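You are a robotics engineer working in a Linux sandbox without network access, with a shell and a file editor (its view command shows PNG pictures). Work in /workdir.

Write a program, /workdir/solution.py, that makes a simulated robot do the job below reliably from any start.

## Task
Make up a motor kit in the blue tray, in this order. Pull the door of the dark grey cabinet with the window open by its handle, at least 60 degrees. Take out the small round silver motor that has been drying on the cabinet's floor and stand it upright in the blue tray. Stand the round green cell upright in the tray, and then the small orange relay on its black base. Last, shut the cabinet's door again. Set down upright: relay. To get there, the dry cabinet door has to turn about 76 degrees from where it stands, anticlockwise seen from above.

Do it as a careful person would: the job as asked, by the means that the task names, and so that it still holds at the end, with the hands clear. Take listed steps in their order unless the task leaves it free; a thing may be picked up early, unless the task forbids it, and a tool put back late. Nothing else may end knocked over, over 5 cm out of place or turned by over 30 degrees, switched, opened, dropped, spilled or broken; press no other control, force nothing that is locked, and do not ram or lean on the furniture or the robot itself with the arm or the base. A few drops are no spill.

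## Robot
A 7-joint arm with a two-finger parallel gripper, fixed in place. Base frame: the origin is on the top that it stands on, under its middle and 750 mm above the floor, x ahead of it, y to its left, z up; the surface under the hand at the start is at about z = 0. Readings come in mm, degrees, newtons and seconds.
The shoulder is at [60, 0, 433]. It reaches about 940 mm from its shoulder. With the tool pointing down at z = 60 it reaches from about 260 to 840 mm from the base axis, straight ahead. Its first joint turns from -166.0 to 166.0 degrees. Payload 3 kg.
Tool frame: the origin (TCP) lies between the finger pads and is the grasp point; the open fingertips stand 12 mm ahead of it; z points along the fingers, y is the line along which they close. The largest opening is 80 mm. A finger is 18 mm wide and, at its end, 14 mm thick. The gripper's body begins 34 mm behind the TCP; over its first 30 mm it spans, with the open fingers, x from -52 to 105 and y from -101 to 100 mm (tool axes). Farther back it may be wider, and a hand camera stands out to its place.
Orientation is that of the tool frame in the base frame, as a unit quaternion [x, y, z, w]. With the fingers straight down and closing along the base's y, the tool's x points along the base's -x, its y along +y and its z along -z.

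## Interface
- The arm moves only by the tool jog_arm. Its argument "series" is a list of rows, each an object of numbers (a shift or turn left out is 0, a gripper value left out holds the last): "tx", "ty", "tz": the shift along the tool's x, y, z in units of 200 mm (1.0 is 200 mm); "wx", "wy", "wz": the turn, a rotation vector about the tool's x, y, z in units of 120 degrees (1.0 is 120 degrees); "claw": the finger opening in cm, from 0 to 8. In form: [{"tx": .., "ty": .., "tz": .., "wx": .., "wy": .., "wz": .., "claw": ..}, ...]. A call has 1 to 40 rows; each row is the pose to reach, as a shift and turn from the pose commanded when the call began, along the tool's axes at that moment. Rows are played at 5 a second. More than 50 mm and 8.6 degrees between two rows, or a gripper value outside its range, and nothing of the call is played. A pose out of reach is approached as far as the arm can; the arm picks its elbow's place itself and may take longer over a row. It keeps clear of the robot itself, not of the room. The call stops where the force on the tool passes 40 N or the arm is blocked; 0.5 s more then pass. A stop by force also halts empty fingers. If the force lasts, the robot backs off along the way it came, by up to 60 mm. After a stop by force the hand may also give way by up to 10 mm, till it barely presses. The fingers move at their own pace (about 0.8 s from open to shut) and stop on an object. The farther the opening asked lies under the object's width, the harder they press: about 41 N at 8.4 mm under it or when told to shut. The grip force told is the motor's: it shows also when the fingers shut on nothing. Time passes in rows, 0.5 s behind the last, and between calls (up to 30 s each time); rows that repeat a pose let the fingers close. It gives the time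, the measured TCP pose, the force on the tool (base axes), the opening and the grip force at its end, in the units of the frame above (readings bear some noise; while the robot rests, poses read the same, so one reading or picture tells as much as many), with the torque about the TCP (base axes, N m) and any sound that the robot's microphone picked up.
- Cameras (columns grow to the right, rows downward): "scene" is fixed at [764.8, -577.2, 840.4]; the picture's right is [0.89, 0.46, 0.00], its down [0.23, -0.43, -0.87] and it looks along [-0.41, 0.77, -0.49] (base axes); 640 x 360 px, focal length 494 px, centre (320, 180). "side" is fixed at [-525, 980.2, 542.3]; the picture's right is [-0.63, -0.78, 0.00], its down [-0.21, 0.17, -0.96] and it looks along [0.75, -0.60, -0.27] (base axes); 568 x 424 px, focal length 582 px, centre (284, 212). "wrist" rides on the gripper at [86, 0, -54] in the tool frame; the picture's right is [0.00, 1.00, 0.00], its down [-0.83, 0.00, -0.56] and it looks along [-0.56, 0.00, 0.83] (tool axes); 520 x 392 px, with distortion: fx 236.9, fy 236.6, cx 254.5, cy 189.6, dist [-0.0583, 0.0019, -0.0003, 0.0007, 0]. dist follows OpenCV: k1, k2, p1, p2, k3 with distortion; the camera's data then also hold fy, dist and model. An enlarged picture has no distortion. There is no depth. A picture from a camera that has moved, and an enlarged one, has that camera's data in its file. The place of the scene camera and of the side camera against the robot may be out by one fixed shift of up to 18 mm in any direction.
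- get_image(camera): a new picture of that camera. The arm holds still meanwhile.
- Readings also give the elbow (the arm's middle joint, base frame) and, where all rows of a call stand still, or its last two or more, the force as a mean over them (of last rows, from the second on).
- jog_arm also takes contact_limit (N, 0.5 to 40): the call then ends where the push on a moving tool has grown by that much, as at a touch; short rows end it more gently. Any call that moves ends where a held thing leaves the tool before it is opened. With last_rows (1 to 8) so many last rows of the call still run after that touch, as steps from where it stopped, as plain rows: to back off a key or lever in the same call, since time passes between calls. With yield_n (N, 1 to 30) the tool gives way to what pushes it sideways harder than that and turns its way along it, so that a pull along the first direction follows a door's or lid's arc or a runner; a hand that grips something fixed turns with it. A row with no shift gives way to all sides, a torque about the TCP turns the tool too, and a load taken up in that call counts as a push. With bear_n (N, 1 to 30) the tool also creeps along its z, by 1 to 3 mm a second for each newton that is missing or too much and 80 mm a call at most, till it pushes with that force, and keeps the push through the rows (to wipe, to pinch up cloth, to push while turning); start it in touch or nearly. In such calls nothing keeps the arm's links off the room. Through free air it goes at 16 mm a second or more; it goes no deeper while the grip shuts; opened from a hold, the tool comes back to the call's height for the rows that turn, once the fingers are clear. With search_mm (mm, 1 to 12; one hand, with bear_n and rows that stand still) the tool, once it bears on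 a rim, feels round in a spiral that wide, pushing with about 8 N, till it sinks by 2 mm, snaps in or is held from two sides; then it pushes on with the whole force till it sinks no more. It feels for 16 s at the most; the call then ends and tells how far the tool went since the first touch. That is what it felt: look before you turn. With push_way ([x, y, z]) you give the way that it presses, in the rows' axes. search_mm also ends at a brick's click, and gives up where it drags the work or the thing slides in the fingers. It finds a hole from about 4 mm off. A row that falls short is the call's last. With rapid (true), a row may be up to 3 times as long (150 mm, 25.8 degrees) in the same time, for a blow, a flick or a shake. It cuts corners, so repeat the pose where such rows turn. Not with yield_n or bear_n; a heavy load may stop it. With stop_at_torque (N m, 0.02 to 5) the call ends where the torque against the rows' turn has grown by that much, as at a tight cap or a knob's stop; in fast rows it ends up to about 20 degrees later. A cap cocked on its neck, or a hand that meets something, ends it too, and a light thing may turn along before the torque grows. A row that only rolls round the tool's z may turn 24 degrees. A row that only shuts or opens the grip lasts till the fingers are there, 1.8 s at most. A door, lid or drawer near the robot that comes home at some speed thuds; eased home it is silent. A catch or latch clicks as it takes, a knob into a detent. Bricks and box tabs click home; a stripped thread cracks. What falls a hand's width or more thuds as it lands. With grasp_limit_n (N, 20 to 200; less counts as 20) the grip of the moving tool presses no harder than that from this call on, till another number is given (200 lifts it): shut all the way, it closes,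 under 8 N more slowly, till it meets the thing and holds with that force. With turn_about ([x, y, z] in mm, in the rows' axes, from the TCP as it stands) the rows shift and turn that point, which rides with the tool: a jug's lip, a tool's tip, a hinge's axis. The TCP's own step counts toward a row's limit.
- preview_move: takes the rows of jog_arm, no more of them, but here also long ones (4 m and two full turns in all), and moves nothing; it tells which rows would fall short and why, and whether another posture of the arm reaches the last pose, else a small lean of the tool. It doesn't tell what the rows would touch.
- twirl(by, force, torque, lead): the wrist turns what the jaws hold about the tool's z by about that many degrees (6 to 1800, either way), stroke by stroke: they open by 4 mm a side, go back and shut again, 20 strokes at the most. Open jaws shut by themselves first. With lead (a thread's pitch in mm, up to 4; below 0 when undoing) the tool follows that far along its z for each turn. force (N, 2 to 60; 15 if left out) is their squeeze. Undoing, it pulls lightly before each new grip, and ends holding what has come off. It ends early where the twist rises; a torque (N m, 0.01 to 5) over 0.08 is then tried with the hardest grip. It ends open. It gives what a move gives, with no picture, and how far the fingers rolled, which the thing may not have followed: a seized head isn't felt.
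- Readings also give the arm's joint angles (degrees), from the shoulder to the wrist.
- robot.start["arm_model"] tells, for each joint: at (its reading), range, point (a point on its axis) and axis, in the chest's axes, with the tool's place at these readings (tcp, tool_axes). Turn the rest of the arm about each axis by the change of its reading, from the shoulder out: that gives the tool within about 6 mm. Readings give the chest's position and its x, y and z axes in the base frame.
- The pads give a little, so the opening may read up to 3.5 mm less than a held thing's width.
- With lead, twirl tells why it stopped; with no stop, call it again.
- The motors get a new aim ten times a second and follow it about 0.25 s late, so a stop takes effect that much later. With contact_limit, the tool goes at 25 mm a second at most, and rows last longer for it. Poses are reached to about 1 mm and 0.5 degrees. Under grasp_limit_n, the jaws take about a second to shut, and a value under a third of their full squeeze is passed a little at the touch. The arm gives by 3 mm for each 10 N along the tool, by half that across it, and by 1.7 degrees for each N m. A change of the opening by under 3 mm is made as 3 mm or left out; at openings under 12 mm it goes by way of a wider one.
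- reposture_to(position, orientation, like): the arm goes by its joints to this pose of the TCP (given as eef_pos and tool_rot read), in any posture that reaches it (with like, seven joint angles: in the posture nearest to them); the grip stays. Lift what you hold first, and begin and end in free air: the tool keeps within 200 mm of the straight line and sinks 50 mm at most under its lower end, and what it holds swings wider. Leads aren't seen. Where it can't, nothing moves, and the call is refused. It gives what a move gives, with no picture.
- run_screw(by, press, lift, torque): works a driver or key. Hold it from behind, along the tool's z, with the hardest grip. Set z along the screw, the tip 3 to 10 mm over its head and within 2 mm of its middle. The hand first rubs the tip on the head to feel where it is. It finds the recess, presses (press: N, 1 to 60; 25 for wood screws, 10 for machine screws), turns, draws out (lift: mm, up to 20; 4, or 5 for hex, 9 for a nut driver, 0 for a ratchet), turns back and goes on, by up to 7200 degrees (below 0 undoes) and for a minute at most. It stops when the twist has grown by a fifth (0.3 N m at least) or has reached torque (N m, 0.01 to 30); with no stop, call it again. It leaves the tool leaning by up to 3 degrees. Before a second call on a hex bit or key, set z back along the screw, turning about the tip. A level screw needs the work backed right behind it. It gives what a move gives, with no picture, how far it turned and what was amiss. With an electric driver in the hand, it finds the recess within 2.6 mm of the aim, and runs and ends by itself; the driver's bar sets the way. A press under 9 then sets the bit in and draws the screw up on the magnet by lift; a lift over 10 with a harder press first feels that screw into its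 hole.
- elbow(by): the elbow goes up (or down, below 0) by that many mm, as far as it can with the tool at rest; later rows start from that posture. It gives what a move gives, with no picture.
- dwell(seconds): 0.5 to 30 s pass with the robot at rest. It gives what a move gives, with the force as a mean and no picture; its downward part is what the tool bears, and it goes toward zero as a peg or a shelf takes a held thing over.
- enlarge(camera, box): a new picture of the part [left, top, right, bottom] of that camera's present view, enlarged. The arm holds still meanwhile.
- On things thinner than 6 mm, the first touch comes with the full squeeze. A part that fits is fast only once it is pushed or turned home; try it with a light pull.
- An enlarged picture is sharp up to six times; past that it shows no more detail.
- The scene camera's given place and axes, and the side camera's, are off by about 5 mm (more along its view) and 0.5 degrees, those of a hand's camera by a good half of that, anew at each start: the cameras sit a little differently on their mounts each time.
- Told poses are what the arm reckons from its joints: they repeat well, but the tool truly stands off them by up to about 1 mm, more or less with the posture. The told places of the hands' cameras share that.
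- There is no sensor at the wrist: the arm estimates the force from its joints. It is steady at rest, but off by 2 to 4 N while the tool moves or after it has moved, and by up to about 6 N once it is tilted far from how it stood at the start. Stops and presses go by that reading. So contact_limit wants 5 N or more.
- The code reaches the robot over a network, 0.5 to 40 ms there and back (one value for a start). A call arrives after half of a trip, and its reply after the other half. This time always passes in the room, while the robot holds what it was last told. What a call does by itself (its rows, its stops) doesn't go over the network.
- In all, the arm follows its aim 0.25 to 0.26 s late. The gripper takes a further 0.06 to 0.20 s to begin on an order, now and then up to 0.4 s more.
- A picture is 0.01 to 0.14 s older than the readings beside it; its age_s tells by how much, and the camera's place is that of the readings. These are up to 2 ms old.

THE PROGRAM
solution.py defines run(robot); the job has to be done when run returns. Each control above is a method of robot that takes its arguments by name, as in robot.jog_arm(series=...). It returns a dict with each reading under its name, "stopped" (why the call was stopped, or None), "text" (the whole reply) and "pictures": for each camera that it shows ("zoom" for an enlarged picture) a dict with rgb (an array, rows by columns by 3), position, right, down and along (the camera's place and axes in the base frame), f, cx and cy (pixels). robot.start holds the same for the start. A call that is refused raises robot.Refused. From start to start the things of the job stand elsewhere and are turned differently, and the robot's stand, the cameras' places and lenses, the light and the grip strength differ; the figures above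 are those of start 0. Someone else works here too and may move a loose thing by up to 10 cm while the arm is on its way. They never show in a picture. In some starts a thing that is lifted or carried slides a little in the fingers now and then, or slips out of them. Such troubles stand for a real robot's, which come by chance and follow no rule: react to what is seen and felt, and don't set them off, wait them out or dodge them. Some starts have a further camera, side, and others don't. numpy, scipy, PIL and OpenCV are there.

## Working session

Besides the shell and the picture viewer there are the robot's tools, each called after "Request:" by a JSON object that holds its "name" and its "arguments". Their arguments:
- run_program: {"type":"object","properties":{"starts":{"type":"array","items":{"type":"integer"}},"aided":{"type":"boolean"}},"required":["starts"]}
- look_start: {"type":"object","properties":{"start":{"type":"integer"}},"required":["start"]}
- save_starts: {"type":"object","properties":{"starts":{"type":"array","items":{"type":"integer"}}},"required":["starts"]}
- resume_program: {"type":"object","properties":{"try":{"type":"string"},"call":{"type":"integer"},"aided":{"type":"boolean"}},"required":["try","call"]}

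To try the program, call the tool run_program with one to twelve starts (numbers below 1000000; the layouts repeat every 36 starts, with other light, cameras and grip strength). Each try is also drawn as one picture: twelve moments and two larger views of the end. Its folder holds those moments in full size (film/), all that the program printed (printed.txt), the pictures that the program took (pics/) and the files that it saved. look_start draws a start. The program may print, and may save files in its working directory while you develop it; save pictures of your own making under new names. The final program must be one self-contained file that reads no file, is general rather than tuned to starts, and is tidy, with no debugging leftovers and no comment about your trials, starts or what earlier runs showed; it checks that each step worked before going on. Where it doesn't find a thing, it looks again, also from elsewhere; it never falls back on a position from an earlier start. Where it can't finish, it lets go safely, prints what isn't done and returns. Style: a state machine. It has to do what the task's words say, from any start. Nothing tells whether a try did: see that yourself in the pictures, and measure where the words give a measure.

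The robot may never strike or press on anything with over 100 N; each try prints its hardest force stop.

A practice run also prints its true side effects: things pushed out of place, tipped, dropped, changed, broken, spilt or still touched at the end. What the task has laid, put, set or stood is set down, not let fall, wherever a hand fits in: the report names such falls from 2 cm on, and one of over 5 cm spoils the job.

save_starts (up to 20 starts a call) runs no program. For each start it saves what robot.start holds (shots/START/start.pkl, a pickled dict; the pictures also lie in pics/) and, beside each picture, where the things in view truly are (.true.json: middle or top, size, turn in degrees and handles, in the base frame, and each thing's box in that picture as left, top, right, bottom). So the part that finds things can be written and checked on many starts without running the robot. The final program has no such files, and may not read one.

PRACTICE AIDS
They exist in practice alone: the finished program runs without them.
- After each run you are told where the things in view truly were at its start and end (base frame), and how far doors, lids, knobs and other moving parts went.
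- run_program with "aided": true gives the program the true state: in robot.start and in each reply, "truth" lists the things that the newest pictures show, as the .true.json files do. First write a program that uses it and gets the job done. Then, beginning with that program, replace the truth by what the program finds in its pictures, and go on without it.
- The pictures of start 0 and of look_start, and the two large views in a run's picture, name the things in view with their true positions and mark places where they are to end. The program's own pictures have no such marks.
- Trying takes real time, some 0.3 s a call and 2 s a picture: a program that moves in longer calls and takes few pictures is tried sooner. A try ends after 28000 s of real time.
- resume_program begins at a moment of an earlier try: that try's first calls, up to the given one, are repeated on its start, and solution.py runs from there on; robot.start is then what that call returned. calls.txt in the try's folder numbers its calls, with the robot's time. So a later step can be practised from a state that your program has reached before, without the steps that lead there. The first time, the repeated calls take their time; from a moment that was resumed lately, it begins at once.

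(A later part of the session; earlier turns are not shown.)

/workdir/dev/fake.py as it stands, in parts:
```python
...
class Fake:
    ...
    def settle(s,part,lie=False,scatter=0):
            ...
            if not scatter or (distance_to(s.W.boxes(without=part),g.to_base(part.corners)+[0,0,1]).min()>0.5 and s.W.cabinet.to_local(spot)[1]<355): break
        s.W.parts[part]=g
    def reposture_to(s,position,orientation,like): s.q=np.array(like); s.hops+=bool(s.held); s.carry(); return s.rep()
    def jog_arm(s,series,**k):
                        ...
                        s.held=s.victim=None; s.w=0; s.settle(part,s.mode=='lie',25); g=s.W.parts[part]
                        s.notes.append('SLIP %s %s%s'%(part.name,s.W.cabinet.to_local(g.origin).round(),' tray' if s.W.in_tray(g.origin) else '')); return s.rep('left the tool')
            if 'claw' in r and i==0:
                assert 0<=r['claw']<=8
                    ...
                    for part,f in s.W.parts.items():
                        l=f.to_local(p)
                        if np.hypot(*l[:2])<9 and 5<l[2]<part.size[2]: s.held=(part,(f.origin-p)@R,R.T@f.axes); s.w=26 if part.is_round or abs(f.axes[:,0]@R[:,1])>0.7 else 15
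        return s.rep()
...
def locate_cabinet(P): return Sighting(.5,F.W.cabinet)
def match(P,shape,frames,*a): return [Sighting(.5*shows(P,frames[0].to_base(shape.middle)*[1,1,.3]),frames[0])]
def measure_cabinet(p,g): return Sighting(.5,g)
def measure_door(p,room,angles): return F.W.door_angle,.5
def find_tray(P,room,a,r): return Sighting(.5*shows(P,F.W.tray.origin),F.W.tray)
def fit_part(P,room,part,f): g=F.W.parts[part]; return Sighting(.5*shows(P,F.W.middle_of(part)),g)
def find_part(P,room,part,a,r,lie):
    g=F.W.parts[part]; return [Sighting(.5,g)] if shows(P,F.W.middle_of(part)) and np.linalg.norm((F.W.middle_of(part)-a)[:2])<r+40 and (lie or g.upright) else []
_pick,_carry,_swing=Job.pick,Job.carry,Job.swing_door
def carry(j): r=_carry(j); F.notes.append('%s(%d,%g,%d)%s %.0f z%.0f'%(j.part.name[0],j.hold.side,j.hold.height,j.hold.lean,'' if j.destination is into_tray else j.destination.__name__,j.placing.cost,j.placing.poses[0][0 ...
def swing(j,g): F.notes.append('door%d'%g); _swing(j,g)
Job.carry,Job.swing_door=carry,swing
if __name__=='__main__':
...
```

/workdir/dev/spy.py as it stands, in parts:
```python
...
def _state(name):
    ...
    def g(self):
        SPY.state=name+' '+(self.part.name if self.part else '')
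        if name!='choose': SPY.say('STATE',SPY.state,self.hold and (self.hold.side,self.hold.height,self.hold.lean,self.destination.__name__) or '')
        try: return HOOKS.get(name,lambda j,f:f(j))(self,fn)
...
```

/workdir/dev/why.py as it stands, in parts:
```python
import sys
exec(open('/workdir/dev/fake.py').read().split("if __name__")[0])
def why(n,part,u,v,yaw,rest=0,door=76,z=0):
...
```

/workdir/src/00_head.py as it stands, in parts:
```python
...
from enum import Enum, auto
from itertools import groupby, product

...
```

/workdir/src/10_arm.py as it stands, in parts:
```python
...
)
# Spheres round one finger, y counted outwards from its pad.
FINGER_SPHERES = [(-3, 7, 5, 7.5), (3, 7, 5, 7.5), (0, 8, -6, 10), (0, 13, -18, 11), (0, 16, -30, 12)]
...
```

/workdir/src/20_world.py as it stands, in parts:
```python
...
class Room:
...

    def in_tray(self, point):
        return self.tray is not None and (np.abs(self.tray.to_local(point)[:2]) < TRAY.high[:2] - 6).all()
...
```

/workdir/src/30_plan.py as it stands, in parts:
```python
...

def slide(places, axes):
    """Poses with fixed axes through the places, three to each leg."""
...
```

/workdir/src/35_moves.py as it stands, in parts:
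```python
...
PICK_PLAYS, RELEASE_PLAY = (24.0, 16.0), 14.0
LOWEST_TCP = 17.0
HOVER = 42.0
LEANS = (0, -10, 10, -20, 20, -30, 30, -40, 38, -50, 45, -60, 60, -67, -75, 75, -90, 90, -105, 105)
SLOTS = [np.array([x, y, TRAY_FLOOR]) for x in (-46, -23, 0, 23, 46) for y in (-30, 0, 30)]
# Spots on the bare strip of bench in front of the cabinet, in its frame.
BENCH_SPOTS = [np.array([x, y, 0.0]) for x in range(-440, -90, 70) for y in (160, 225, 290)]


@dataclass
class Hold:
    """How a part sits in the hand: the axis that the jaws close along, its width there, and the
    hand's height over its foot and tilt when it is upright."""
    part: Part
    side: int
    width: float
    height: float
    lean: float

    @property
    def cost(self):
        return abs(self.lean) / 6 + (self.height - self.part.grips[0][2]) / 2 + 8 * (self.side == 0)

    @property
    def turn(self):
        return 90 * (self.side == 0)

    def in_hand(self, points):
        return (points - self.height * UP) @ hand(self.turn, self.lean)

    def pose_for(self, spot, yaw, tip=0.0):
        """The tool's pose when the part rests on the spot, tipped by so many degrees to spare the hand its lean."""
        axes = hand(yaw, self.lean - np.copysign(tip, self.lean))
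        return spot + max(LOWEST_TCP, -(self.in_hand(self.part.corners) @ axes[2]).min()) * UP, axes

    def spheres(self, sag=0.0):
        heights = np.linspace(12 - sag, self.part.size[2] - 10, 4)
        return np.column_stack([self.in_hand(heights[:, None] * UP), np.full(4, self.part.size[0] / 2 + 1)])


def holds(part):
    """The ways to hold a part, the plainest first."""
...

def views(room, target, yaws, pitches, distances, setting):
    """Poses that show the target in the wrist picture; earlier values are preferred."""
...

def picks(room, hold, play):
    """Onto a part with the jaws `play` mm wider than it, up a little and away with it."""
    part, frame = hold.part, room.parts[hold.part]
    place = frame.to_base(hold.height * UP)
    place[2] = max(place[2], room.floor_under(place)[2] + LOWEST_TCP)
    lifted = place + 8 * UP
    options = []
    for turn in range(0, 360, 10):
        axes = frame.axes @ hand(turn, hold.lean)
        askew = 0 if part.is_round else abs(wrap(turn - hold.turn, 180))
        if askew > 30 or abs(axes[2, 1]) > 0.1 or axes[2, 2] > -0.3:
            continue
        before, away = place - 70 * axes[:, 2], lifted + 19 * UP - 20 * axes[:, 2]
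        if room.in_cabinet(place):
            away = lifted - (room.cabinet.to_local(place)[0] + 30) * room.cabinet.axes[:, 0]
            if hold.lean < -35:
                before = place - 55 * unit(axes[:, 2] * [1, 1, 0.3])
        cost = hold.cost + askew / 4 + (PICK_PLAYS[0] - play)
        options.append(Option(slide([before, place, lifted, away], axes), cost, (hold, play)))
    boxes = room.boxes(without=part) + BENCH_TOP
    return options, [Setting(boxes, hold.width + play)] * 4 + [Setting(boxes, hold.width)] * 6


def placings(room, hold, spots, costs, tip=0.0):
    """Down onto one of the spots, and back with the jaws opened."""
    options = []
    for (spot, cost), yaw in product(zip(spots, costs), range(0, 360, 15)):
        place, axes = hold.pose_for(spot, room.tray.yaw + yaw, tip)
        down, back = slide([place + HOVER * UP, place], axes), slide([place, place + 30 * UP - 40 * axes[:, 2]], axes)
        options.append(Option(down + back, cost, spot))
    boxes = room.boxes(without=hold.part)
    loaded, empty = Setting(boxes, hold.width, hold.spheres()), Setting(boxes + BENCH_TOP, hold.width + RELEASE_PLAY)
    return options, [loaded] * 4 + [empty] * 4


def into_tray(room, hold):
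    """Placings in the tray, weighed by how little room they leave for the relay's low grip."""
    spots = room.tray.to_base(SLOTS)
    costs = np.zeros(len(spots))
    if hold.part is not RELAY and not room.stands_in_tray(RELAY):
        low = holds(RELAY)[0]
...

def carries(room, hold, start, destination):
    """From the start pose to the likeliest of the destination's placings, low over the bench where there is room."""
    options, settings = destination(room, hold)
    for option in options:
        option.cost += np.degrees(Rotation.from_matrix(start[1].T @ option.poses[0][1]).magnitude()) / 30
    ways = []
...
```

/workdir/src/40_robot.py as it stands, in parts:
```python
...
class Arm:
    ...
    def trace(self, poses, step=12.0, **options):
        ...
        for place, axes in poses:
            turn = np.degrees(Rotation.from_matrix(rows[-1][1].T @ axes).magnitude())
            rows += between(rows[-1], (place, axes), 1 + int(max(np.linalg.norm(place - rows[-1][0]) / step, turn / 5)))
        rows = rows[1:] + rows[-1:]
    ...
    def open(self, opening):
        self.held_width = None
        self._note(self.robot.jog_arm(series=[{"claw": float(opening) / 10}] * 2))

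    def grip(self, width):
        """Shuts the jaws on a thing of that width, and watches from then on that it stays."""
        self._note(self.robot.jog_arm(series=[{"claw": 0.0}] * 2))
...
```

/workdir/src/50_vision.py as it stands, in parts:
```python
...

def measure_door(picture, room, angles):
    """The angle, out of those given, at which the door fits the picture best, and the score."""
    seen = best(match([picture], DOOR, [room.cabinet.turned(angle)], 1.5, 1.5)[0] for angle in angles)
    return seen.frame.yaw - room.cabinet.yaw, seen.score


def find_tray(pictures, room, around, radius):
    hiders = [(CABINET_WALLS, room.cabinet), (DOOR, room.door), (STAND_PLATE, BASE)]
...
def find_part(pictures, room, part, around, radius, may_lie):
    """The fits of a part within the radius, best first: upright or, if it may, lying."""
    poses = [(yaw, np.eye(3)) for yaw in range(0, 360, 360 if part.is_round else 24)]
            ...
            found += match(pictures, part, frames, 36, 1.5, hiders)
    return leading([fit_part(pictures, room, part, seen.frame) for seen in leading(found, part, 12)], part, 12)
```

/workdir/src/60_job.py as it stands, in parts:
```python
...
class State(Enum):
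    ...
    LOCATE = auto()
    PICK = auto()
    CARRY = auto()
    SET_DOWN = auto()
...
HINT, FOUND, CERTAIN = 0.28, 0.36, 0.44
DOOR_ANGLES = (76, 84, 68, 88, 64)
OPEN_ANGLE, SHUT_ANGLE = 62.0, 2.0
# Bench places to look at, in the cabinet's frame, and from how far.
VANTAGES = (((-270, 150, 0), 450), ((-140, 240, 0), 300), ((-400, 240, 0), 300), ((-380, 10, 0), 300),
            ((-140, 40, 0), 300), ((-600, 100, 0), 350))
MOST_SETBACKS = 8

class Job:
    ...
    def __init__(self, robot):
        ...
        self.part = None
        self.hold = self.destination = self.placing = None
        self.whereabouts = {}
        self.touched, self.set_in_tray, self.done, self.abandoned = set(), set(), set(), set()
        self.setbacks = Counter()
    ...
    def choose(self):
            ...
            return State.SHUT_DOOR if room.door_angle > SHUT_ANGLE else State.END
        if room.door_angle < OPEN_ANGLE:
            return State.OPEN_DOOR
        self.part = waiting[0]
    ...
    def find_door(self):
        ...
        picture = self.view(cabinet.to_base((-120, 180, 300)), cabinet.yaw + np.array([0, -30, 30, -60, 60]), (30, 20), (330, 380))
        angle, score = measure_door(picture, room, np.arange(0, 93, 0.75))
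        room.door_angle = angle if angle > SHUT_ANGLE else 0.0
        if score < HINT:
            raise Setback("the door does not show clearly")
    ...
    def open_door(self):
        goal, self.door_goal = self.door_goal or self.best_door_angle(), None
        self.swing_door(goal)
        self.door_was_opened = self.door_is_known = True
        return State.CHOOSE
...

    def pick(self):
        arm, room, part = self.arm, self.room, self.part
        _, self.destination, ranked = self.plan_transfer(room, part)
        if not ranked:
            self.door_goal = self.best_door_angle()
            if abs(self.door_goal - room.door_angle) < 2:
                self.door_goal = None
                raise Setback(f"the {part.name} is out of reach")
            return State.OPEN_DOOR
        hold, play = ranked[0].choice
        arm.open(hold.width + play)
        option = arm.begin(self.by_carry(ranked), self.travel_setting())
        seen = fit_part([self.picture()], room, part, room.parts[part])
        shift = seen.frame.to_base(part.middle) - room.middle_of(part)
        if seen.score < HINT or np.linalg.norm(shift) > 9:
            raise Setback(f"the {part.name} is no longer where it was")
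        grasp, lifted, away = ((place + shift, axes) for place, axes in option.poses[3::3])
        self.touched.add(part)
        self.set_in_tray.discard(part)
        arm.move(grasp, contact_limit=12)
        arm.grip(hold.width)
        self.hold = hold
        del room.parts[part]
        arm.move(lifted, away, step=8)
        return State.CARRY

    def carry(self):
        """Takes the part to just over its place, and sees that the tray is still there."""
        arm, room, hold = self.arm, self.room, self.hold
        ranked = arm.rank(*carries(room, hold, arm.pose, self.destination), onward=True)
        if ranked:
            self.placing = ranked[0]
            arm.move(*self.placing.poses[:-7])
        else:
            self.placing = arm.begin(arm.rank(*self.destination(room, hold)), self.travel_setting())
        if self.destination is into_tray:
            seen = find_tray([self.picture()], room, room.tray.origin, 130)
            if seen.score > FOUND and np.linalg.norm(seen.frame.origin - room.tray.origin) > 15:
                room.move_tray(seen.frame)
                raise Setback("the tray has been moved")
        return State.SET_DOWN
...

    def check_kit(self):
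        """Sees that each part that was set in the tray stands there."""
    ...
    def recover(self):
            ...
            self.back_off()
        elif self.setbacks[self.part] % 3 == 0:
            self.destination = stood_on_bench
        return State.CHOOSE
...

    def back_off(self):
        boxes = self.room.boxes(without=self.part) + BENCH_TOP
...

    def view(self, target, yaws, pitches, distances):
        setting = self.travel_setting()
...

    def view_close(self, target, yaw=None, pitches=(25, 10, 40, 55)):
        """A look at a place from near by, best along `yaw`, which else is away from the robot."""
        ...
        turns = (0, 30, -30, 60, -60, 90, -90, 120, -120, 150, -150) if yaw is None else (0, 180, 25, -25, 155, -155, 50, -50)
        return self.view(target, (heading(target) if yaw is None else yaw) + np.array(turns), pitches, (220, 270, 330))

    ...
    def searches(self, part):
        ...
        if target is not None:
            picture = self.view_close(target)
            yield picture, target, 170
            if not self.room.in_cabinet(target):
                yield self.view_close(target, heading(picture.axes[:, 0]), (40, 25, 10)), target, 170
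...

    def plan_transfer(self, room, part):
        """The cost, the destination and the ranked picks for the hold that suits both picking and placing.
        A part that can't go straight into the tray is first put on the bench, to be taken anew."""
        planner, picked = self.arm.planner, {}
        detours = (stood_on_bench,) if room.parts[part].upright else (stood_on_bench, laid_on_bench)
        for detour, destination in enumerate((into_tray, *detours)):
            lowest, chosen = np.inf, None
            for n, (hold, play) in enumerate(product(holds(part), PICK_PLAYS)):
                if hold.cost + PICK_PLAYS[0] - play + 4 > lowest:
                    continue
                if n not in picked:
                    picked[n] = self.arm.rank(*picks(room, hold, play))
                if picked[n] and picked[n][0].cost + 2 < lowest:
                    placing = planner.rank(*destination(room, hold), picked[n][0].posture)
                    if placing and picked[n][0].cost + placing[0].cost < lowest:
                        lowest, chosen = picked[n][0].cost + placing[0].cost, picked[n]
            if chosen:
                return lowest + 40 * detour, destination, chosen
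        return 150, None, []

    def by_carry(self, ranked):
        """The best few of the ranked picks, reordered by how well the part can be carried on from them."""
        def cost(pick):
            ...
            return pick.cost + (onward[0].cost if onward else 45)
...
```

```bash
cd /workdir
python - <<'E'
import re
p='/workdir/src/35_moves.py'; s=open(p).read()
a=s.index('LOWEST_TCP = 17.0'); b=s.index('def views(')
s=s[:a]+'''LOWEST_TCP = 17.0
HOVER = 42.0
LEANS = (0, -10, 10, -20, 20, -30, 30, -40, 38, -50, 45, -60, -67, -75)
LYING_TILTS = (0, -12, 12, -23, 20, -30, 26, -38, -45, -52, -60)
SLOTS = [np.array([x, y, TRAY_FLOOR]) for x in (-46, -23, 0, 23, 46) for y in (-30, 0, 30)]
# Spots on the bare strip of bench in front of the cabinet, in its frame.
BENCH_SPOTS = [np.array([x, y, 0.0]) for x in range(-440, -90, 70) for y in (160, 225, 290)]


@dataclass
class Hold:
    """How a part sits in the hand: its width between the jaws, and the tool's pose in its frame."""
    part: Part
    width: float
    place: np.ndarray
    axes: np.ndarray
    cost: float

    @property
    def lean(self):
        """How far the fingers point away from straight down when the part is upright."""
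        return np.degrees(np.arccos(-self.axes[2, 2]))

    @property
    def can_stand(self):
        return abs(self.axes[2, 1]) < 0.1 and self.lean < 76

    def pose_at(self, frame):
        return frame.to_base(self.place), frame.axes @ self.axes

    def spheres(self, sag=0.0):
        centres = np.linspace(12 - sag, self.part.size[2] - 10, 4)[:, None] * UP
        return np.column_stack([(centres - self.place) @ self.axes, np.full(4, self.part.size[0] / 2 + 1)])


def upright_holds(part):
    """The ways to hold a part that stands, the best first. A round part is held at a slant:
    in line with the fingers it can wedge itself into the pads' grooves."""
    slant = 20 * part.is_round
    holds = [Hold(part, width, height * UP, hand(90 * (side == 0), lean),
                  abs(abs(lean) - slant) / 6 + (height - part.grips[0][2]) / 2 + 8 * (side == 0) + 25 * (abs(lean) < slant))
             for side, width, height in part.grips for lean in LEANS]
    return sorted(holds, key=lambda hold: hold.cost)


def lying_holds(room, part):
    """The ways to hold a part that lies, with room for the hand, the best first. Some only serve to shift it:
    near its foot, from end to end, or askew."""
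    frame, length = room.parts[part], part.size[2]
    floor = room.floor_under(room.middle_of(part))[2]
    grips = [*part.grips, (2, length, length / 2)] + [(1, part.grips[0][1], height) for height in (9, 17)] * part.is_round
    holds = []
    for (side, width, height), askew in product(grips, (0, 22, -22)):
        found = []
        for yaw, tilt, rise in product(range(0, 360, 90), LYING_TILTS, (1.5, 5)):
            axes = frame.axes.T @ hand(frame.yaw + yaw + askew, tilt)
            if abs(axes[side, 1]) > 0.85:
                place = frame.to_local(np.r_[frame.to_base(height * UP)[:2], floor + LOWEST_TCP + rise])
                cost = abs(tilt) / 12 + rise + abs(height - 0.6 * length) / 4 + 8 * (side != 1) + abs(askew) / 2
                found.append(Hold(part, width + abs(askew) / 6, place, axes, cost))
        if found:
            places, axes = (np.array(column) for column in zip(*(hold.pose_at(frame) for hold in found)))
            setting = Setting(room.boxes(without=part) + room.floors(), found[0].width + PICK_PLAYS[-1])
            holds += [hold for hold, cost in zip(found, hand_costs(hand_gaps(places, axes, setting))) if cost < np.inf]
    return sorted(holds, key=lambda hold: hold.cost)


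'''+s[b:]
a=s.index('def picks('); b=s.index('def carries(')
s=s[:a]+'''def picks(room, hold, play):
    """Onto a part with the jaws `play` mm wider than it, up a little and away with it."""
    part, frame = hold.part, room.parts[hold.part]
    options = []
    for turn in range(0, 360, 10) if frame.upright else (0,):
        askew = 0 if part.is_round else abs(wrap(turn, 180))
        if askew > 30:
            continue
        place, axes = hold.pose_at(frame.turned(turn))
        lifted = place + 8 * UP
        before, away = place - 70 * axes[:, 2], lifted + 19 * UP - 20 * axes[:, 2]
        if room.in_cabinet(place):
            away = lifted - (room.cabinet.to_local(place)[0] + 30) * room.cabinet.axes[:, 0]
            if axes[2, 0] > 0.57:
                before = place - 55 * unit(axes[:, 2] * [1, 1, 0.3])
        cost = hold.cost + askew / 4 + (PICK_PLAYS[0] - play)
        options.append(Option(slide([before, place, lifted, away], axes), cost, (hold, play)))
    boxes = room.boxes(without=part) + room.floors()
    return options, [Setting(boxes, hold.width + play)] * 4 + [Setting(boxes, hold.width)] * 6


def strokes(room, part):
    """With shut jaws onto the top of a part that lies hemmed in, and on towards its free side, to roll it there."""
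    frame = room.parts[part]
    top = np.r_[frame.to_base(0.42 * part.size[2] * UP)[:2], frame.to_base(part.corners)[:, 2].max()]
    boxes = room.boxes(without=part)
    options = []
    for side, turn in product((90, -90), (0, 180)):
        way = spin(frame.yaw + side)[:, 0]
        touch = top + FINGERTIP * UP + way
        places = [touch + 45 * UP, touch, touch + 11 * way + UP, touch + 24 * way + 9 * UP, touch + 24 * way + 45 * UP]
        free = distance_to(boxes, [room.middle_of(part) + 30 * way])[0]
        options.append(Option(slide(places, hand(frame.yaw + side + turn)), 130 - 3 * free))
    return options, [Setting(boxes, 0.0)] * 13


def placings(room, hold, berths):
    """Down into one of the berths, each a frame for the part with its cost, and back with the jaws opened."""
    options = []
    for frame, cost in berths:
        place, axes = hold.pose_at(frame)
        down, back = slide([place + HOVER * UP, place], axes), slide([place, place + 30 * UP - 40 * axes[:, 2]], axes)
        options.append(Option(down + back, cost, frame))
    boxes = room.boxes(without=hold.part)
    loaded, empty = Setting(boxes, hold.width, hold.spheres()), Setting(boxes + room.floors(), hold.width + RELEASE_PLAY)
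    return options, [loaded] * 4 + [empty] * 4


def standing(room, spots, costs):
    return [(Frame(spot, room.tray.yaw + yaw), cost) for spot, cost in zip(spots, costs) for yaw in range(0, 360, 15)]


def tray_berths(room, part):
    """Berths in the tray, weighed by how little room they leave for the relay's low grip."""
    spots = room.tray.to_base(SLOTS)
    costs = np.zeros(len(spots))
    if part is not RELAY and not room.stands_in_tray(RELAY):
        low = upright_holds(RELAY)[0]
        poses = [low.pose_at(frame) for frame, _ in standing(room, spots, costs)]
        place, axes = (np.array(column) for column in zip(*poses))
        setting = Setting(room.boxes(without=part), low.width + RELEASE_PLAY, low.spheres())
        gaps = hand_gaps(place, axes, setting)
        for n, spot in enumerate(spots):
            taken = hand_gaps(place, axes, replace(setting, boxes=part.boxes(Frame(spot))))
            costs[n] = -4 * np.log(1e-4 + np.exp(-hand_costs(np.minimum(gaps, taken)) / 3).sum())
    return standing(room, spots, costs - costs.min())


def bench_spots(room, part):
    """Spots on the bench and their costs: the further from other things the better."""
    spots = [spot for spot in room.cabinet.to_base(BENCH_SPOTS) if not room.in_tray(spot)]
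    return spots, (130 - distance_to(room.boxes(without=part), spots + 25 * UP)) / 10


def bench_berths(room, part):
    return standing(room, *bench_spots(room, part))


def lying_berths(room, part, rank):
    """Berths for a part that stays lying, from which the arm can then take it so as to stand it up."""
    berths = []
    for yaw in range(0, 360, 30):
        options = []
        for spot, cost in zip(*bench_spots(room, part)):
            frame = part.resting(spot, room.cabinet.yaw + yaw, room.parts[part].rest)
            place = np.r_[frame.to_base(part.grips[-1][2] * UP)[:2], LOWEST_TCP + 1.5]
            for tilt in (-45, -32) if part.is_round else (-45,):
                axes = hand(frame.yaw, tilt)
                options.append(Option(slide([place - 70 * axes[:, 2], place], axes), cost + 45 + tilt, frame))
        ranked = rank(options, [Setting(room.boxes(without=part) + BENCH_TOP, part.size[0] + PICK_PLAYS[0])] * 4)
        berths += {id(option.choice): (option.choice, option.cost) for option in reversed(ranked)}.values()
    return berths


'''+s[b:]
s=s.replace('''def carries(room, hold, start, destination):
    """From the start pose to the likeliest of the destination's placings, low over the bench where there is room."""
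    options, settings = destination(room, hold)''','''def carries(room, hold, start, berths):
    """From the start pose to the likeliest of the berths, low over the bench where there is room."""
    options, settings = placings(room, hold, berths)''')
open(p,'w').write(s)

p='/workdir/src/10_arm.py'; s=open(p).read()
s=s.replace('''# Spheres round one finger''','''FINGERTIP = 12.0
# Spheres round one finger''')
open(p,'w').write(s)

p='/workdir/src/20_world.py'; s=open(p).read()
s=s.replace('''    def in_tray(self, point):''','''    def floors(self):
        return BENCH_TOP + [self.tray.box(TRAY.solids[4].low, TRAY.solids[4].high)]

    def in_tray(self, point):''')
open(p,'w').write(s)
E
```

```text
(no output)
```

```bash
cd /workdir && python - <<'E'
p='/workdir/src/35_moves.py'; s=open(p).read()
s=s.replace("LYING_TILTS = (0, -12, 12, -23, 20, -30, 26, -38, -45, -52, -60)","LYING_TILTS = (0, -12, 12, -23, 20, 25, 30, -35, -45, -52, -58)")
s=s.replace('''def standing(room, spots, costs):
    return [(Frame(spot, room.tray.yaw + yaw), cost) for spot, cost in zip(spots, costs) for yaw in range(0, 360, 15)]
''','''def standing(room, spots, costs):
    return [(Frame(spot, room.tray.yaw + yaw), cost) for spot, cost in zip(spots, costs) for yaw in range(0, 360, 15)]
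''')
s=s.replace('''def bench_berths(room, part):
    return standing(room, *bench_spots(room, part))
''','''def bench_berths(room, part):
    """Berths on the bench. A squat part may also be set on the edge of its foot, from where it settles upright."""
    berths = standing(room, *bench_spots(room, part))
    rests = [] if part.is_round else [tipped(20) @ spin(roll) for roll in range(0, 360, 90)]
    return berths + [(part.resting(frame.origin, frame.yaw, rest), cost + 5) for frame, cost in berths for rest in rests]
''')
s=s.replace('''            for tilt in (-45, -32) if part.is_round else (-45,):
                axes = hand(frame.yaw, tilt)
                options.append(Option(slide([place - 70 * axes[:, 2], place], axes), cost + 45 + tilt, frame))
''','''            for axes in (hand(frame.yaw + 180, 25), hand(frame.yaw, -52)):
                options.append(Option(slide([place - 70 * axes[:, 2], place], axes), cost, frame))
''')
open(p,'w').write(s)
E
cat > /tmp/p.py <<'E'
exec(open('/workdir/dev/v.py').read())
rng=np.random.default_rng(0); T=[];Fa=[]
for x in alldata('runs/011*/data.pkl'):
    r=x['room']
    if r['cab'] is None: continue
    R=Room(Frame(*r['cab']),r['door'],r['tray'] and Frame(*r['tray'])); P=Picture(x['pic'],250,x['corr'])
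    if x['tag'].startswith('carry') and sys.argv[1]=='t':
        T.append(match([P],TRAY,[R.tray],4,1.5)[0].score)
        for k in range(3): Fa.append(match([P],TRAY,[R.tray.shifted(spin(rng.uniform(0,360))[:,0]*rng.uniform(40,100)).turned(rng.normal(0,15))],4,1.5)[0].score)
    if x['tag'].startswith(('find_door','shut_door')) and sys.argv[1]=='d' and x['run'][-2:] in '63 21 36 51 60':
        A=np.r_[0:12:1.5,12:93:4]; S=np.array([match([P],DOOR,[R.cabinet.turned(a)],1.5,1.5)[0].score for a in A]); print(x['run'],x['tag'],S[:6].round(2).tolist(),'rest %.2f'%S[6:].max())
print(np.sort(T).round(2).tolist()); print(np.sort(Fa)[::-1][:15].round(2).tolist())
E
export OMP_NUM_THREADS=1; python /tmp/p.py t & python /tmp/p.py d > /tmp/d.txt; wait; cat /tmp/d.txt
```

```text
[0.37, 0.38, 0.38, 0.4, 0.4, 0.41, 0.41, 0.42, 0.42, 0.42, 0.44, 0.44, 0.44, 0.45, 0.46, 0.46, 0.46, 0.46, 0.47, 0.47, 0.49, 0.49, 0.5, 0.5, 0.51, 0.51, 0.53, 0.53, 0.54, 0.54, 0.54, 0.56, 0.56, 0.58, 0.58, 0.58, 0.6, 0.61, 0.65, 0.65, 0.7]
[0.27, 0.25, 0.24, 0.21, 0.17, 0.17, 0.17, 0.16, 0.15, 0.15, 0.15, 0.14, 0.14, 0.14, 0.14]
011_start21 find_door  [0.46, 0.43, 0.39, 0.37, 0.36, 0.35] rest 0.34
011_start21 find_door  [0.46, 0.43, 0.38, 0.35, 0.35, 0.33] rest 0.32
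011_start36 find_door  [0.43, 0.41, 0.33, 0.34, 0.31, 0.32] rest 0.29
011_start36 find_door  [0.43, 0.42, 0.34, 0.34, 0.32, 0.32] rest 0.29
011_start51 find_door  [0.43, 0.38, 0.33, 0.33, 0.32, 0.3] rest 0.28
011_start51 find_door  [0.45, 0.41, 0.36, 0.36, 0.34, 0.33] rest 0.31
011_start60 find_door  [0.43, 0.43, 0.39, 0.37, 0.37, 0.36] rest 0.35
011_start60 find_door  [0.41, 0.41, 0.39, 0.35, 0.35, 0.33] rest 0.33
011_start63 find_door  [0.25, 0.2, 0.13, 0.14, 0.12, 0.12] rest 0.10
011_start63 find_door  [0.24, 0.18, 0.12, 0.12, 0.1, 0.1] rest 0.09
011_start63 find_door  [0.3, 0.25, 0.18, 0.18, 0.16, 0.15] rest 0.12
011_start63 find_door  [0.34, 0.28, 0.21, 0.21, 0.19, 0.19] rest 0.16
[]
[]
```

```bash
cd /workdir && python - <<'E'
p='/workdir/src/50_vision.py'; s=open(p).read()
a=s.index('def measure_door('); b=s.index('def find_tray(')
s=s[:a]+'''def measure_door(picture, room, angles):
    """The angle, out of those given, at which the door fits the picture best, and by how much it beats the rest."""
    scores = [match([picture], DOOR, [room.cabinet.turned(angle)], 1.5, 1.5)[0].score for angle in angles]
    return angles[np.argmax(scores)], max(scores) - np.median(scores)


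'''+s[b:]
s=s.replace('''    """The fits of a part within the radius, best first: upright or, if it may, lying."""''','''    """The fits of a part within the radius and clear of other things, best first: upright or, if it may, lying."""''')
s=s.replace('''    return leading([fit_part(pictures, room, part, seen.frame) for seen in leading(found, part, 12)], part, 12)
''','''    found = leading(room.with_room_for(part, found), part, 12)
    return leading(room.with_room_for(part, [fit_part(pictures, room, part, seen.frame) for seen in found]), part, 12)
''')
s=s.replace('''def find_part(''','''def possible(room, part, sightings):
    """The sightings that do not put the part into some other thing."""
    if not sightings:
        return []
    cores = [seen.frame.to_base(np.linspace(9, part.size[2] - 9, 3)[:, None] * UP) for seen in sightings]
    others = [box for shape, frame in room.things(without=part) for box in shape.boxes(frame)]
    return [seen for seen, gap in zip(sightings, distance_to(others, cores).min(axis=1)) if gap > 5]


def find_part(''').replace('room.with_room_for(part, ','possible(room, part, ')
open(p,'w').write(s)

p='/workdir/src/60_job.py'; s=open(p).read()
def rep(a,b):
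    global s
    assert s.count(a)==1,(s.count(a),a); s=s.replace(a,b)
def block(a,b,new):
    global s
    i=s.index(a); j=s.index(b,i); s=s[:i]+new+s[j:]
rep("    PICK = auto()\n","    ROLL = auto()\n    PICK = auto()\n")
rep('''DOOR_ANGLES = (76, 84, 68, 88, 64)
OPEN_ANGLE, SHUT_ANGLE = 62.0, 2.0''','''# Door angles to work at, and those that make way for a part that is under the door.
OPEN_ANGLES, NARROW_ANGLES = (76, 84, 68, 88, 64), (50, 35, 20)
SHUT_ANGLE = 2.0''')
rep("MOST_SETBACKS = 8","MOST_SETBACKS = 10")
rep('''        self.hold = self.destination = self.placing = None
        self.whereabouts = {}
''','''        self.hold = self.berths = self.placing = None
        self.tray_is_checked = False
        self.whereabouts = {}
        self.failed_grasps = []
''')
rep("        if room.door_angle < OPEN_ANGLE:\n            return State.OPEN_DOOR","        if not self.door_goal or abs(room.door_angle - self.door_goal) > 3:\n            return State.OPEN_DOOR")
rep('''        angle, score = measure_door(picture, room, np.arange(0, 93, 0.75))
        room.door_angle = angle if angle > SHUT_ANGLE else 0.0
        if score < HINT:''','''        angle, lead = measure_door(picture, room, np.arange(0, 93, 0.75))
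        room.door_angle = angle if angle > SHUT_ANGLE else 0.0
        if lead < 0.07:''')
rep('''        goal, self.door_goal = self.door_goal or self.best_door_angle(), None
        self.swing_door(goal)
''','''        waiting = [part for part in KIT if part in self.room.parts and part not in self.done]
        self.door_goal = self.door_goal or self.best_door_angle(waiting, OPEN_ANGLES)
        self.swing_door(self.door_goal)
''')
block("    def pick(self):","    def check_kit(self):",'''    def pick(self):
        arm, room, part = self.arm, self.room, self.part
        _, self.berths, ranked = self.plan_transfer(room, part)
        if not ranked:
            narrow = () if room.in_cabinet(room.middle_of(part)) else NARROW_ANGLES
            self.door_goal = self.best_door_angle([part], OPEN_ANGLES + narrow)
            return State.ROLL if abs(self.door_goal - room.door_angle) < 3 else State.OPEN_DOOR
        hold, play = ranked[0].choice
        arm.open(hold.width + play)
        option = arm.begin(self.by_carry(ranked), self.travel_setting())
        grasp, lifted, away = self.aimed(option.poses[3::3])
        self.failed_grasps.append(grasp)
        arm.move(grasp, contact_limit=12)
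        arm.grip(hold.width)
        self.failed_grasps.pop()
        self.hold, self.tray_is_checked = hold, False
        del room.parts[part]
        arm.move(lifted, away, step=8)
        return State.CARRY

    def roll(self):
        """Rolls a part that lies too close to a wall to be taken, with a light press on its top."""
        arm, room, part = self.arm, self.room, self.part
        ranked = [] if room.parts[part].upright else arm.rank(*strokes(room, part))
        self.setbacks[part] += 1 if ranked else 3
        if not ranked:
            raise Setback(f"the {part.name} is out of reach")
        arm.open(0)
        (touch, axes), *stroke = self.aimed(arm.begin(ranked, self.travel_setting()).poses[3::3])
        arm.move((touch + 6 * UP, axes), contact_limit=12)
        if not arm.feel_down(touch - 6 * UP):
            raise Setback(f"the fingers did not meet the {part.name}")
        press = arm.place - touch - 1.5 * UP
        arm.move(*((place + press, axes) for place in (touch, *(place for place, _ in stroke))), step=6)
        return State.CHOOSE

    def carry(self):
        """Takes the part to just over its place, and sees that the tray is still there."""
        arm, room, hold = self.arm, self.room, self.hold
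        ranked = arm.rank(*carries(room, hold, arm.pose, self.berths), onward=True)
        if ranked:
            self.placing = ranked[0]
            arm.move(*self.placing.poses[:-7])
        else:
            self.placing = arm.begin(arm.rank(*placings(room, hold, self.berths)), self.travel_setting())
        if room.in_tray(self.placing.choice.origin) and not self.tray_is_checked:
            self.tray_is_checked = True
            if match([self.picture()], TRAY, [room.tray], 4, 1.5)[0].score < HINT:
                self.look_at_tray()
                self.berths = tray_berths(room, hold.part)
                return State.CARRY
        return State.SET_DOWN

    def set_down(self):
        arm, room, hold = self.arm, self.room, self.hold
        berth, (place, _), away = self.placing.choice, self.placing.poses[-4], self.placing.poses[-1]
        if arm.feel_down(place - 8 * UP) and arm.place[2] > place[2] + 21:
            arm.move((place + HOVER * UP, arm.axes))
            self.berths = [other for other in self.berths if np.linalg.norm(other[0].origin - berth.origin) > 35]
            raise Setback(f"something is in the {hold.part.name}'s way down")
        self.hold = None
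        self.note(hold.part, berth)
        arm.open(hold.width + RELEASE_PLAY)
        arm.move(away)
        if self.door_goal in NARROW_ANGLES and berth.upright:
            self.door_goal = None
        if not room.in_tray(berth.origin):
            self.setbacks[hold.part] += 1
            return State.CHOOSE
        self.set_in_tray.add(hold.part)
        return State.CHECK_KIT

''')
rep('''        elif self.setbacks[self.part] % 3 == 0:
            self.destination = stood_on_bench''','''        elif self.hold.can_stand and self.setbacks[self.part] % 3 == 0:
            self.berths = bench_berths(self.room, self.part)''')
rep('''    def back_off(self):''','''    def aimed(self, poses):
        """The poses, shifted to where the part shows from close by. From here on it counts as touched."""
        room, part = self.room, self.part
        seen = fit_part([self.picture()], room, part, room.parts[part])
        shift = seen.frame.to_base(part.middle) - room.middle_of(part)
        if seen.score < 0.22 or np.linalg.norm(shift) > 9:
            raise Setback(f"the {part.name} is no longer where it was")
        self.touched.add(part)
        self.set_in_tray.discard(part)
        return [(place + shift, axes) for place, axes in poses]

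    def back_off(self):''')
block("    def plan_transfer(self, room, part):","    # ---- the door ----",'''    def plan_transfer(self, room, part):
        """The cost, the berths and the ranked picks for the hold that suits both picking and placing. A part that
        can't go straight into the tray is first stood on the bench or, failing that, laid where it is easier to take."""
        holds = upright_holds(part) if room.parts[part].upright else lying_holds(room, part)
        standable = [hold for hold in holds if hold.can_stand]
        for detour, (usable, berths_for) in enumerate(((standable, tray_berths), (standable, bench_berths),
                                                       (holds, partial(lying_berths, rank=self.arm.rank)))):
            if usable and (detour < 2 or not room.parts[part].upright):
                berths = berths_for(room, part)
                cost, ranked = self.best_picks(room, usable, berths)
                if ranked:
                    return cost + 40 * detour, berths, ranked
        return 200, None, []

    def best_picks(self, room, holds, berths):
        lowest, chosen = np.inf, []
        for hold, play in product(holds, PICK_PLAYS):
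            if hold.cost + PICK_PLAYS[0] - play + 4 > lowest:
                continue
            options, settings = picks(room, hold, play)
            options = [option for option in options if not any(alike(option.poses[3], pose) for pose in self.failed_grasps)]
            if not (shortlist(options, settings) and shortlist(*placings(room, hold, berths))):
                continue
            ranked = self.arm.rank(options, settings)
            if ranked and ranked[0].cost + 2 < lowest:
                placing = self.arm.planner.rank(*placings(room, hold, berths), ranked[0].posture)
                if placing and ranked[0].cost + placing[0].cost < lowest:
                    lowest, chosen = ranked[0].cost + placing[0].cost, ranked
        return lowest, chosen

    def by_carry(self, ranked):
        """The best few of the ranked picks, reordered by how well the part can be carried on from them."""
        def cost(pick):
            ways = carries(self.room, pick.choice[0], pick.poses[-1], self.berths)
            onward = self.arm.planner.rank(*ways, pick.last_posture, onward=True)
            return pick.cost + (onward[0].cost if onward else 45)

        return sorted(distinct(ranked, 6), key=cost)

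    def best_door_angle(self, parts, angles):
        """The angle that leaves the arm the most room to transfer the parts."""
        costs = {self.door_goal: 190} if self.door_goal else {}
        for angle in (angle for angle in angles if angle not in costs):
            room = replace(self.room, door_angle=angle, parts=dict(self.room.parts))
            each = [0]
            for part in parts:
                each.append(self.plan_transfer(room, part)[0])
                del room.parts[part]
            swing = self.arm.rank(*swings(self.room, angle))
            costs[angle] = sum(each) + (swing[0].cost if swing else 1e3) + abs(angle - OPEN_ANGLES[0]) / 3
            if swing and max(each) < (150 if self.door_goal else 18):
                break
        return min(costs, key=costs.get)

''')
rep('''            picture = self.view_close(target)
            yield picture, target, 170
''','''            picture = self.view_close(target, distances=(320, 280, 240) if part in self.touched else CLOSE)
            yield picture, target, 200
''')
rep("def view_close(self, target, yaw=None, pitches=(25, 10, 40, 55)):","def view_close(self, target, yaw=None, pitches=(25, 10, 40, 55), distances=CLOSE):")
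rep("pitches, (220, 270, 330))","pitches, distances)")
rep("# Bench places to look at,","CLOSE = (220, 270, 330)\n# Bench places to look at,")
open(p,'w').write(s)

p='/workdir/src/30_plan.py'; s=open(p).read()
rep('''def slide(places, axes):''','''def turn_between(a, b):
    return np.degrees(Rotation.from_matrix(a[1].T @ b[1]).magnitude())


def alike(a, b):
    return np.linalg.norm(a[0] - b[0]) < 7 and turn_between(a, b) < 18


def slide(places, axes):''')
open(p,'w').write(s)
p='/workdir/src/35_moves.py'; s=open(p).read()
rep("np.degrees(Rotation.from_matrix(start[1].T @ option.poses[0][1]).magnitude()) / 30","turn_between(start, option.poses[0]) / 30")
open(p,'w').write(s)
p='/workdir/src/40_robot.py'; s=open(p).read()
rep('''            turn = np.degrees(Rotation.from_matrix(rows[-1][1].T @ axes).magnitude())
''','''            turn = turn_between(rows[-1], (place, axes))
''')
rep('''        self._note(self.robot.jog_arm(series=[{"claw": float(opening) / 10}] * 2))
''','''        self._note(self.robot.jog_arm(series=[{"claw": float(opening) / 10}] * 2))
        if self.opening < opening - 6:
            raise Setback("the jaws did not open")
''')
open(p,'w').write(s)
p='/workdir/src/00_head.py'; s=open(p).read()
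rep("from itertools","from functools import partial\nfrom itertools")
open(p,'w').write(s)

p='/workdir/dev/fake.py'; s=open(p).read()
rep("def measure_door(p,room,angles): return F.W.door_angle,.5","def measure_door(p,room,angles): return F.W.door_angle,.5")
rep("def match(P,shape,frames,*a): return [Sighting(.5*shows(P,frames[0].to_base(shape.middle)*[1,1,.3]),frames[0])]","def match(P,shape,frames,*a): return [Sighting(.5*(shape is TRAY or shows(P,frames[0].to_base(shape.middle)*[1,1,.3])),frames[0])]")
block("def carry(j):","def swing(",'''def carry(j):
    r=_carry(j); b=j.placing.choice; F.notes.append('%s(%.0f,%.0f,%d)%s %.0f z%.0f'%(j.part.name[0],j.hold.width,j.hold.place[2],j.hold.lean,'' if j.room.in_tray(b.origin) else 'STOOD' if b.upright else 'LAID',j.placing.cost,j.placing.poses[0][0][2]-j.placing.poses[-4][0][2] if len(j.placing.poses)>8 else -1)); return r
''')
rep("""s.w=26 if part.is_round or abs(f.axes[:,0]@R[:,1])>0.7 else 15""","""s.w=part.size[2] if abs(f.axes[:,2]@R[:,1])>0.7 else 26 if part.is_round or abs(f.axes[:,0]@R[:,1])>0.7 else 15""")
rep("if np.hypot(*l[:2])<9 and 5<l[2]<part.size[2]","if np.hypot(*l[:2])<12.5 and 3<l[2]<part.size[2]+2")
rep("""            if 'claw' in r and i==0:""","""            if s.w==0 and not s.held:
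                P_=s.pose()[0]
                for part,f in s.W.parts.items():
                    m=f.to_base(part.middle); top=f.to_base(part.corners)[:,2].max()
                    if not f.upright and np.linalg.norm((P_-m)[:2])<10 and P_[2]-12<top:
                        if 'contact_limit' in k: return s.rep('touch')
                        d=(R@(np.array([series[-1].get(n,0) for n in ('tx','ty','tz')])))*[1,1,0]
                        if np.linalg.norm(d)>0.05 and not getattr(s,'rolled',0)==s.n: s.rolled=s.n; s.W.parts[part]=f.shifted(unit(d)*s.rng.uniform(7,16)); s.notes.append('ROLL')
            if 'claw' in r and i==0:""")
rep("""        s.W.parts[part]=g
    def repo""","""        if lie and part.is_round and s.rng.random()<0.6:
            way=spin(g.yaw+90)[:,0]
            for _ in range(s.rng.integers(20,80)):
                h=g.shifted(way)
                if distance_to(s.W.boxes(without=part),h.to_base(part.corners)+[0,0,1]).min()<0.3:
                    for h in (g.turned(a,part.middle).shifted(way*.5) for a in (2,-2)):
                        if distance_to(s.W.boxes(without=part),h.to_base(part.corners)+[0,0,1]).min()>=0.3: break
                    else: break
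                if s.W.cabinet.to_local(h.to_base(part.middle))[1]>350 or s.W.floor_under(h.to_base(part.middle))[2]!=spot[2]: break
                g=h; way=spin(g.yaw+90)[:,0]
        s.W.parts[part]=g
    def repo""")
rep("""s.notes.append('SLIP %s %s%s'%(part.name,s.W.cabinet.to_local(g.origin).round(),""","""s.notes.append('SLIP %s %s %.0f%s'%(part.name,s.W.cabinet.to_local(g.to_base(part.middle)).round(),wrap(g.yaw-s.W.cabinet.yaw),""")
open(p,'w').write(s)
p='/workdir/dev/spy.py'; s=open(p).read()
rep("(self.hold.side,self.hold.height,self.hold.lean,self.destination.__name__)","'w%.0f %s lean %.0f'%(self.hold.width,self.hold.place,self.hold.lean)")
open(p,'w').write(s)
E
sh dev/fuzz.sh lie 0 11 | cut -c1-330
```

```text
Still running in the background as job /tmp/bash_jobs.1000/483b29adea74 (pid 5373).
```

```bash
cat /tmp/f_lie_a.txt /tmp/f_lie_b.txt | cut -c1-400
```

```text
0 ok 60s 140 hops 0 | door76 | m(27,24,29) 26 z42 | c(26,31,19) 14 z42 | SLIP relay [-148.  187.   14.] -111 | r(16,19,95)LAID 10 z42 | r(16,19,70)STOOD 12 z42 | r(16,20,0) 17 z42 | door0 
2 FAIL 203s 231 hops 0 | door76 | m(27,29,29) 17 z72 | c(26,31,19) 16 z42 | SLIP relay [-67. 152.   9.] 157 | r(26,18,100)LAID 14 z42 | r(26,18,100)LAID 11 z42 | r(26,11,100)LAID 11 z42 | r(26,11,100)LAID 11 z42 | r(26,11,100)LAID 11 z42 | r(26,11,100)LAID 12 z42 | r(26,11,100)LAID 8 z42 | door0 {'pick: the jaws shut to 0 mm, not to 26 mm': 3, 'Not done: the relay does not stand in the tray.': 1}
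4 FAIL 187s 249 hops 0 | door76 | m(27,29,29) 18 z42 | c(26,31,19) 14 z42 | SLIP relay [-175.  208.   12.] 133 tray | r(26,11,100)LAID 19 z72 | r(26,11,100)LAID 13 z42 | r(26,11,100)LAID 12 z42 | r(26,11,100)LAID 11 z42 | r(26,11,100)LAID 13 z42 | door0 {'pick: the jaws shut to 0 mm, not to 26 mm': 5, 'Not done: the relay does not stand in the tray.': 1}
6 ok 62s 133 hops 0 | door76 | m(27,24,29) 22 z42 | SLIP cell [-220.  349.   13.] -35 | c(26,31,89)LAID 15 z42 | c(26,42,64) 20 z72 | r(16,20,0) 14 z42 | door0 
1 ok 32s 115 hops 0 | door76 | m(27,24,29) 22 z42 | SLIP cell [-251.  250.   13.] 102 | c(26,42,64) 24 z42 | r(16,20,0) 9 z72 | door0 
3 FAIL 154s 199 hops 0 | door76 | m(27,29,29) 34 z112 | c(26,42,19) 23 z42 | SLIP relay [-303.  303.    9.] 96 | r(30,18,100)LAID 13 z42 | door0 {'pick: the jaws shut to 0 mm, not to 26 mm': 9, 'Not done: the relay does not stand in the tray.': 1}
5 FAIL 250s 256 hops 0 | door84 | m(27,24,29) 19 z42 | c(26,31,19) 17 z42 | SLIP relay [-238.  298.    9.] -125 | r(26,11,100)LAID 13 z42 | r(26,11,100)LAID 11 z42 | r(26,11,100)LAID 11 z42 | r(26,11,100)LAID 10 z42 | r(26,11,100)LAID 11 z42 | r(26,11,100)LAID 10 z42 | r(26,11,100)LAID 10 z42 | r(26,11,100)LAID 10 z42 | door0 {'pick: the jaws shut to 0 mm, not to 26 mm': 2, 'Not done: the relay do
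7 ok 60s 152 hops 0 | door76 | m(27,24,29) 26 z42 | c(26,42,19) 14 z42 | SLIP relay [-193.  255.    9.] -49 | ROLL | r(30,11,100)LAID 9 z42 | r(26,18,74)STOOD 20 z42 | r(16,20,0) 12 z72 | door0 
9 ok 53s 131 hops 0 | door76 | m(27,29,29) 12 z42 | SLIP cell [-215.  241.   13.] -74 | c(50,25,89)LAID 16 z42 | c(26,42,70) 34 z42 | r(16,20,0) 9 z42 | door0 
```

```bash
cd /workdir && kill -- -$(cat /tmp/bash_jobs.1000/483b29adea74/pid); python - <<'E'
p='/workdir/dev/fake.py'; s=open(p).read()
s=s.replace("l=f.to_local(p)\n","l=f.to_local(p+6*R[:,2]*(not f.upright))\n")
open(p,'w').write(s)
E
export OMP_NUM_THREADS=1; python dev/fake.py lie 3 4 | cut -c1-300 & python -m cProfile -s cumtime dev/fake.py lie 2 2>&1 | head -42 | cut -c1-260 | grep -v "^$\|built-in\|<module>"; wait
```

```text
2 ok 46s 124 hops 0 | door76 | m(27,29,29) 17 z72 | c(26,31,19) 16 z42 | SLIP relay [-67. 152.   9.] 157 | r(26,17,74)STOOD 16 z42 | r(16,20,0) 14 z42 | door0 
         16896718 function calls (16871547 primitive calls) in 46.288 seconds
   Ordered by: cumulative time
   ncalls  tottime  percall  cumtime  percall filename:lineno(function)
        1    0.000    0.000   45.632   45.632 <string>:1689(run)
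        1    0.002    0.002   45.632   45.632 <string>:1261(run)
        5    0.001    0.000   35.345    7.069 <string>:1388(pick)
      136    0.002    0.000   28.307    0.208 <string>:486(rank)
        7    0.003    0.000   24.201    3.457 <string>:1602(plan_transfer)
        8    0.133    0.017   23.987    2.998 <string>:1616(best_picks)
      137    0.095    0.001   22.855    0.167 <string>:498(_followable)
      337    0.153    0.000   19.154    0.057 <string>:535(_route_costs)
     4388    3.403    0.001   16.438    0.004 <string>:126(track)
        5    0.000    0.000   14.492    2.898 <string>:1632(by_carry)
       30    0.040    0.001   14.419    0.481 <string>:1634(cost)
       79    0.001    0.000   14.062    0.178 <string>:929(rank)
    11932    4.912    0.000   12.572    0.001 <string>:291(distance_to)
    19936    3.028    0.000    9.657    0.000 <string>:117(forward)
      347    0.119    0.000    9.260    0.027 <string>:443(shortlist)
     1254    0.788    0.001    8.814    0.007 <string>:428(hand_gaps)
   215780    7.039    0.000    7.039    0.000 <string>:307(signed_length)
      144    0.631    0.004    7.029    0.049 <string>:767(placings)
    23925    6.224    0.000    6.303    0.000 <string>:108(_links)
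       35    0.293    0.008    6.153    0.176 <string>:827(carries)
   174597    0.717    0.000    4.774    0.000 <string>:413(slide)
        1    0.000    0.000    4.613    4.613 <string>:1366(open_door)
     3987    0.070    0.000    4.470    0.001 <string>:477(link_gaps)
        1    0.001    0.001    4.043    4.043 <string>:1641(best_door_angle)
   214047    2.226    0.000    3.718    0.000 function_base.py:26(linspace)
        5    0.003    0.001    2.724    0.545 fake.py:98(carry)
        5    0.011    0.002    2.721    0.544 <string>:1424(carry)
       14    0.003    0.000    1.791    0.128 <string>:1535(view)
     3987    0.641    0.000    1.790    0.000 <string>:145(spheres)
    44008    0.965    0.000    1.739    0.000 numeric.py:2373(isclose)
    89541    0.154    0.000    1.624    0.000 <string>:655(pose_at)
    22817    0.410    0.000    1.557    0.000 <string>:405(turn_between)
3 ok 43s 129 hops 0 | door76 | m(27,29,29) 34 z112 | c(26,42,19) 23 z42 | SLIP relay [-303.  303.    9.] 96 | r(26,17,74)STOOD 20 z42 | r(16,20,10) 17 z72 | door0 
4 ok 45s 156 hops 0 | door76 | m(27,29,29) 18 z42 | c(26,31,19) 14 z42 | SLIP relay [-175.  208.   12.] 133 tray | r(26,11,100)LAID 19 z72 | r(26,17,74)STOOD 20 z42 | r(16,20,0) 12 z72 | door0 
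```

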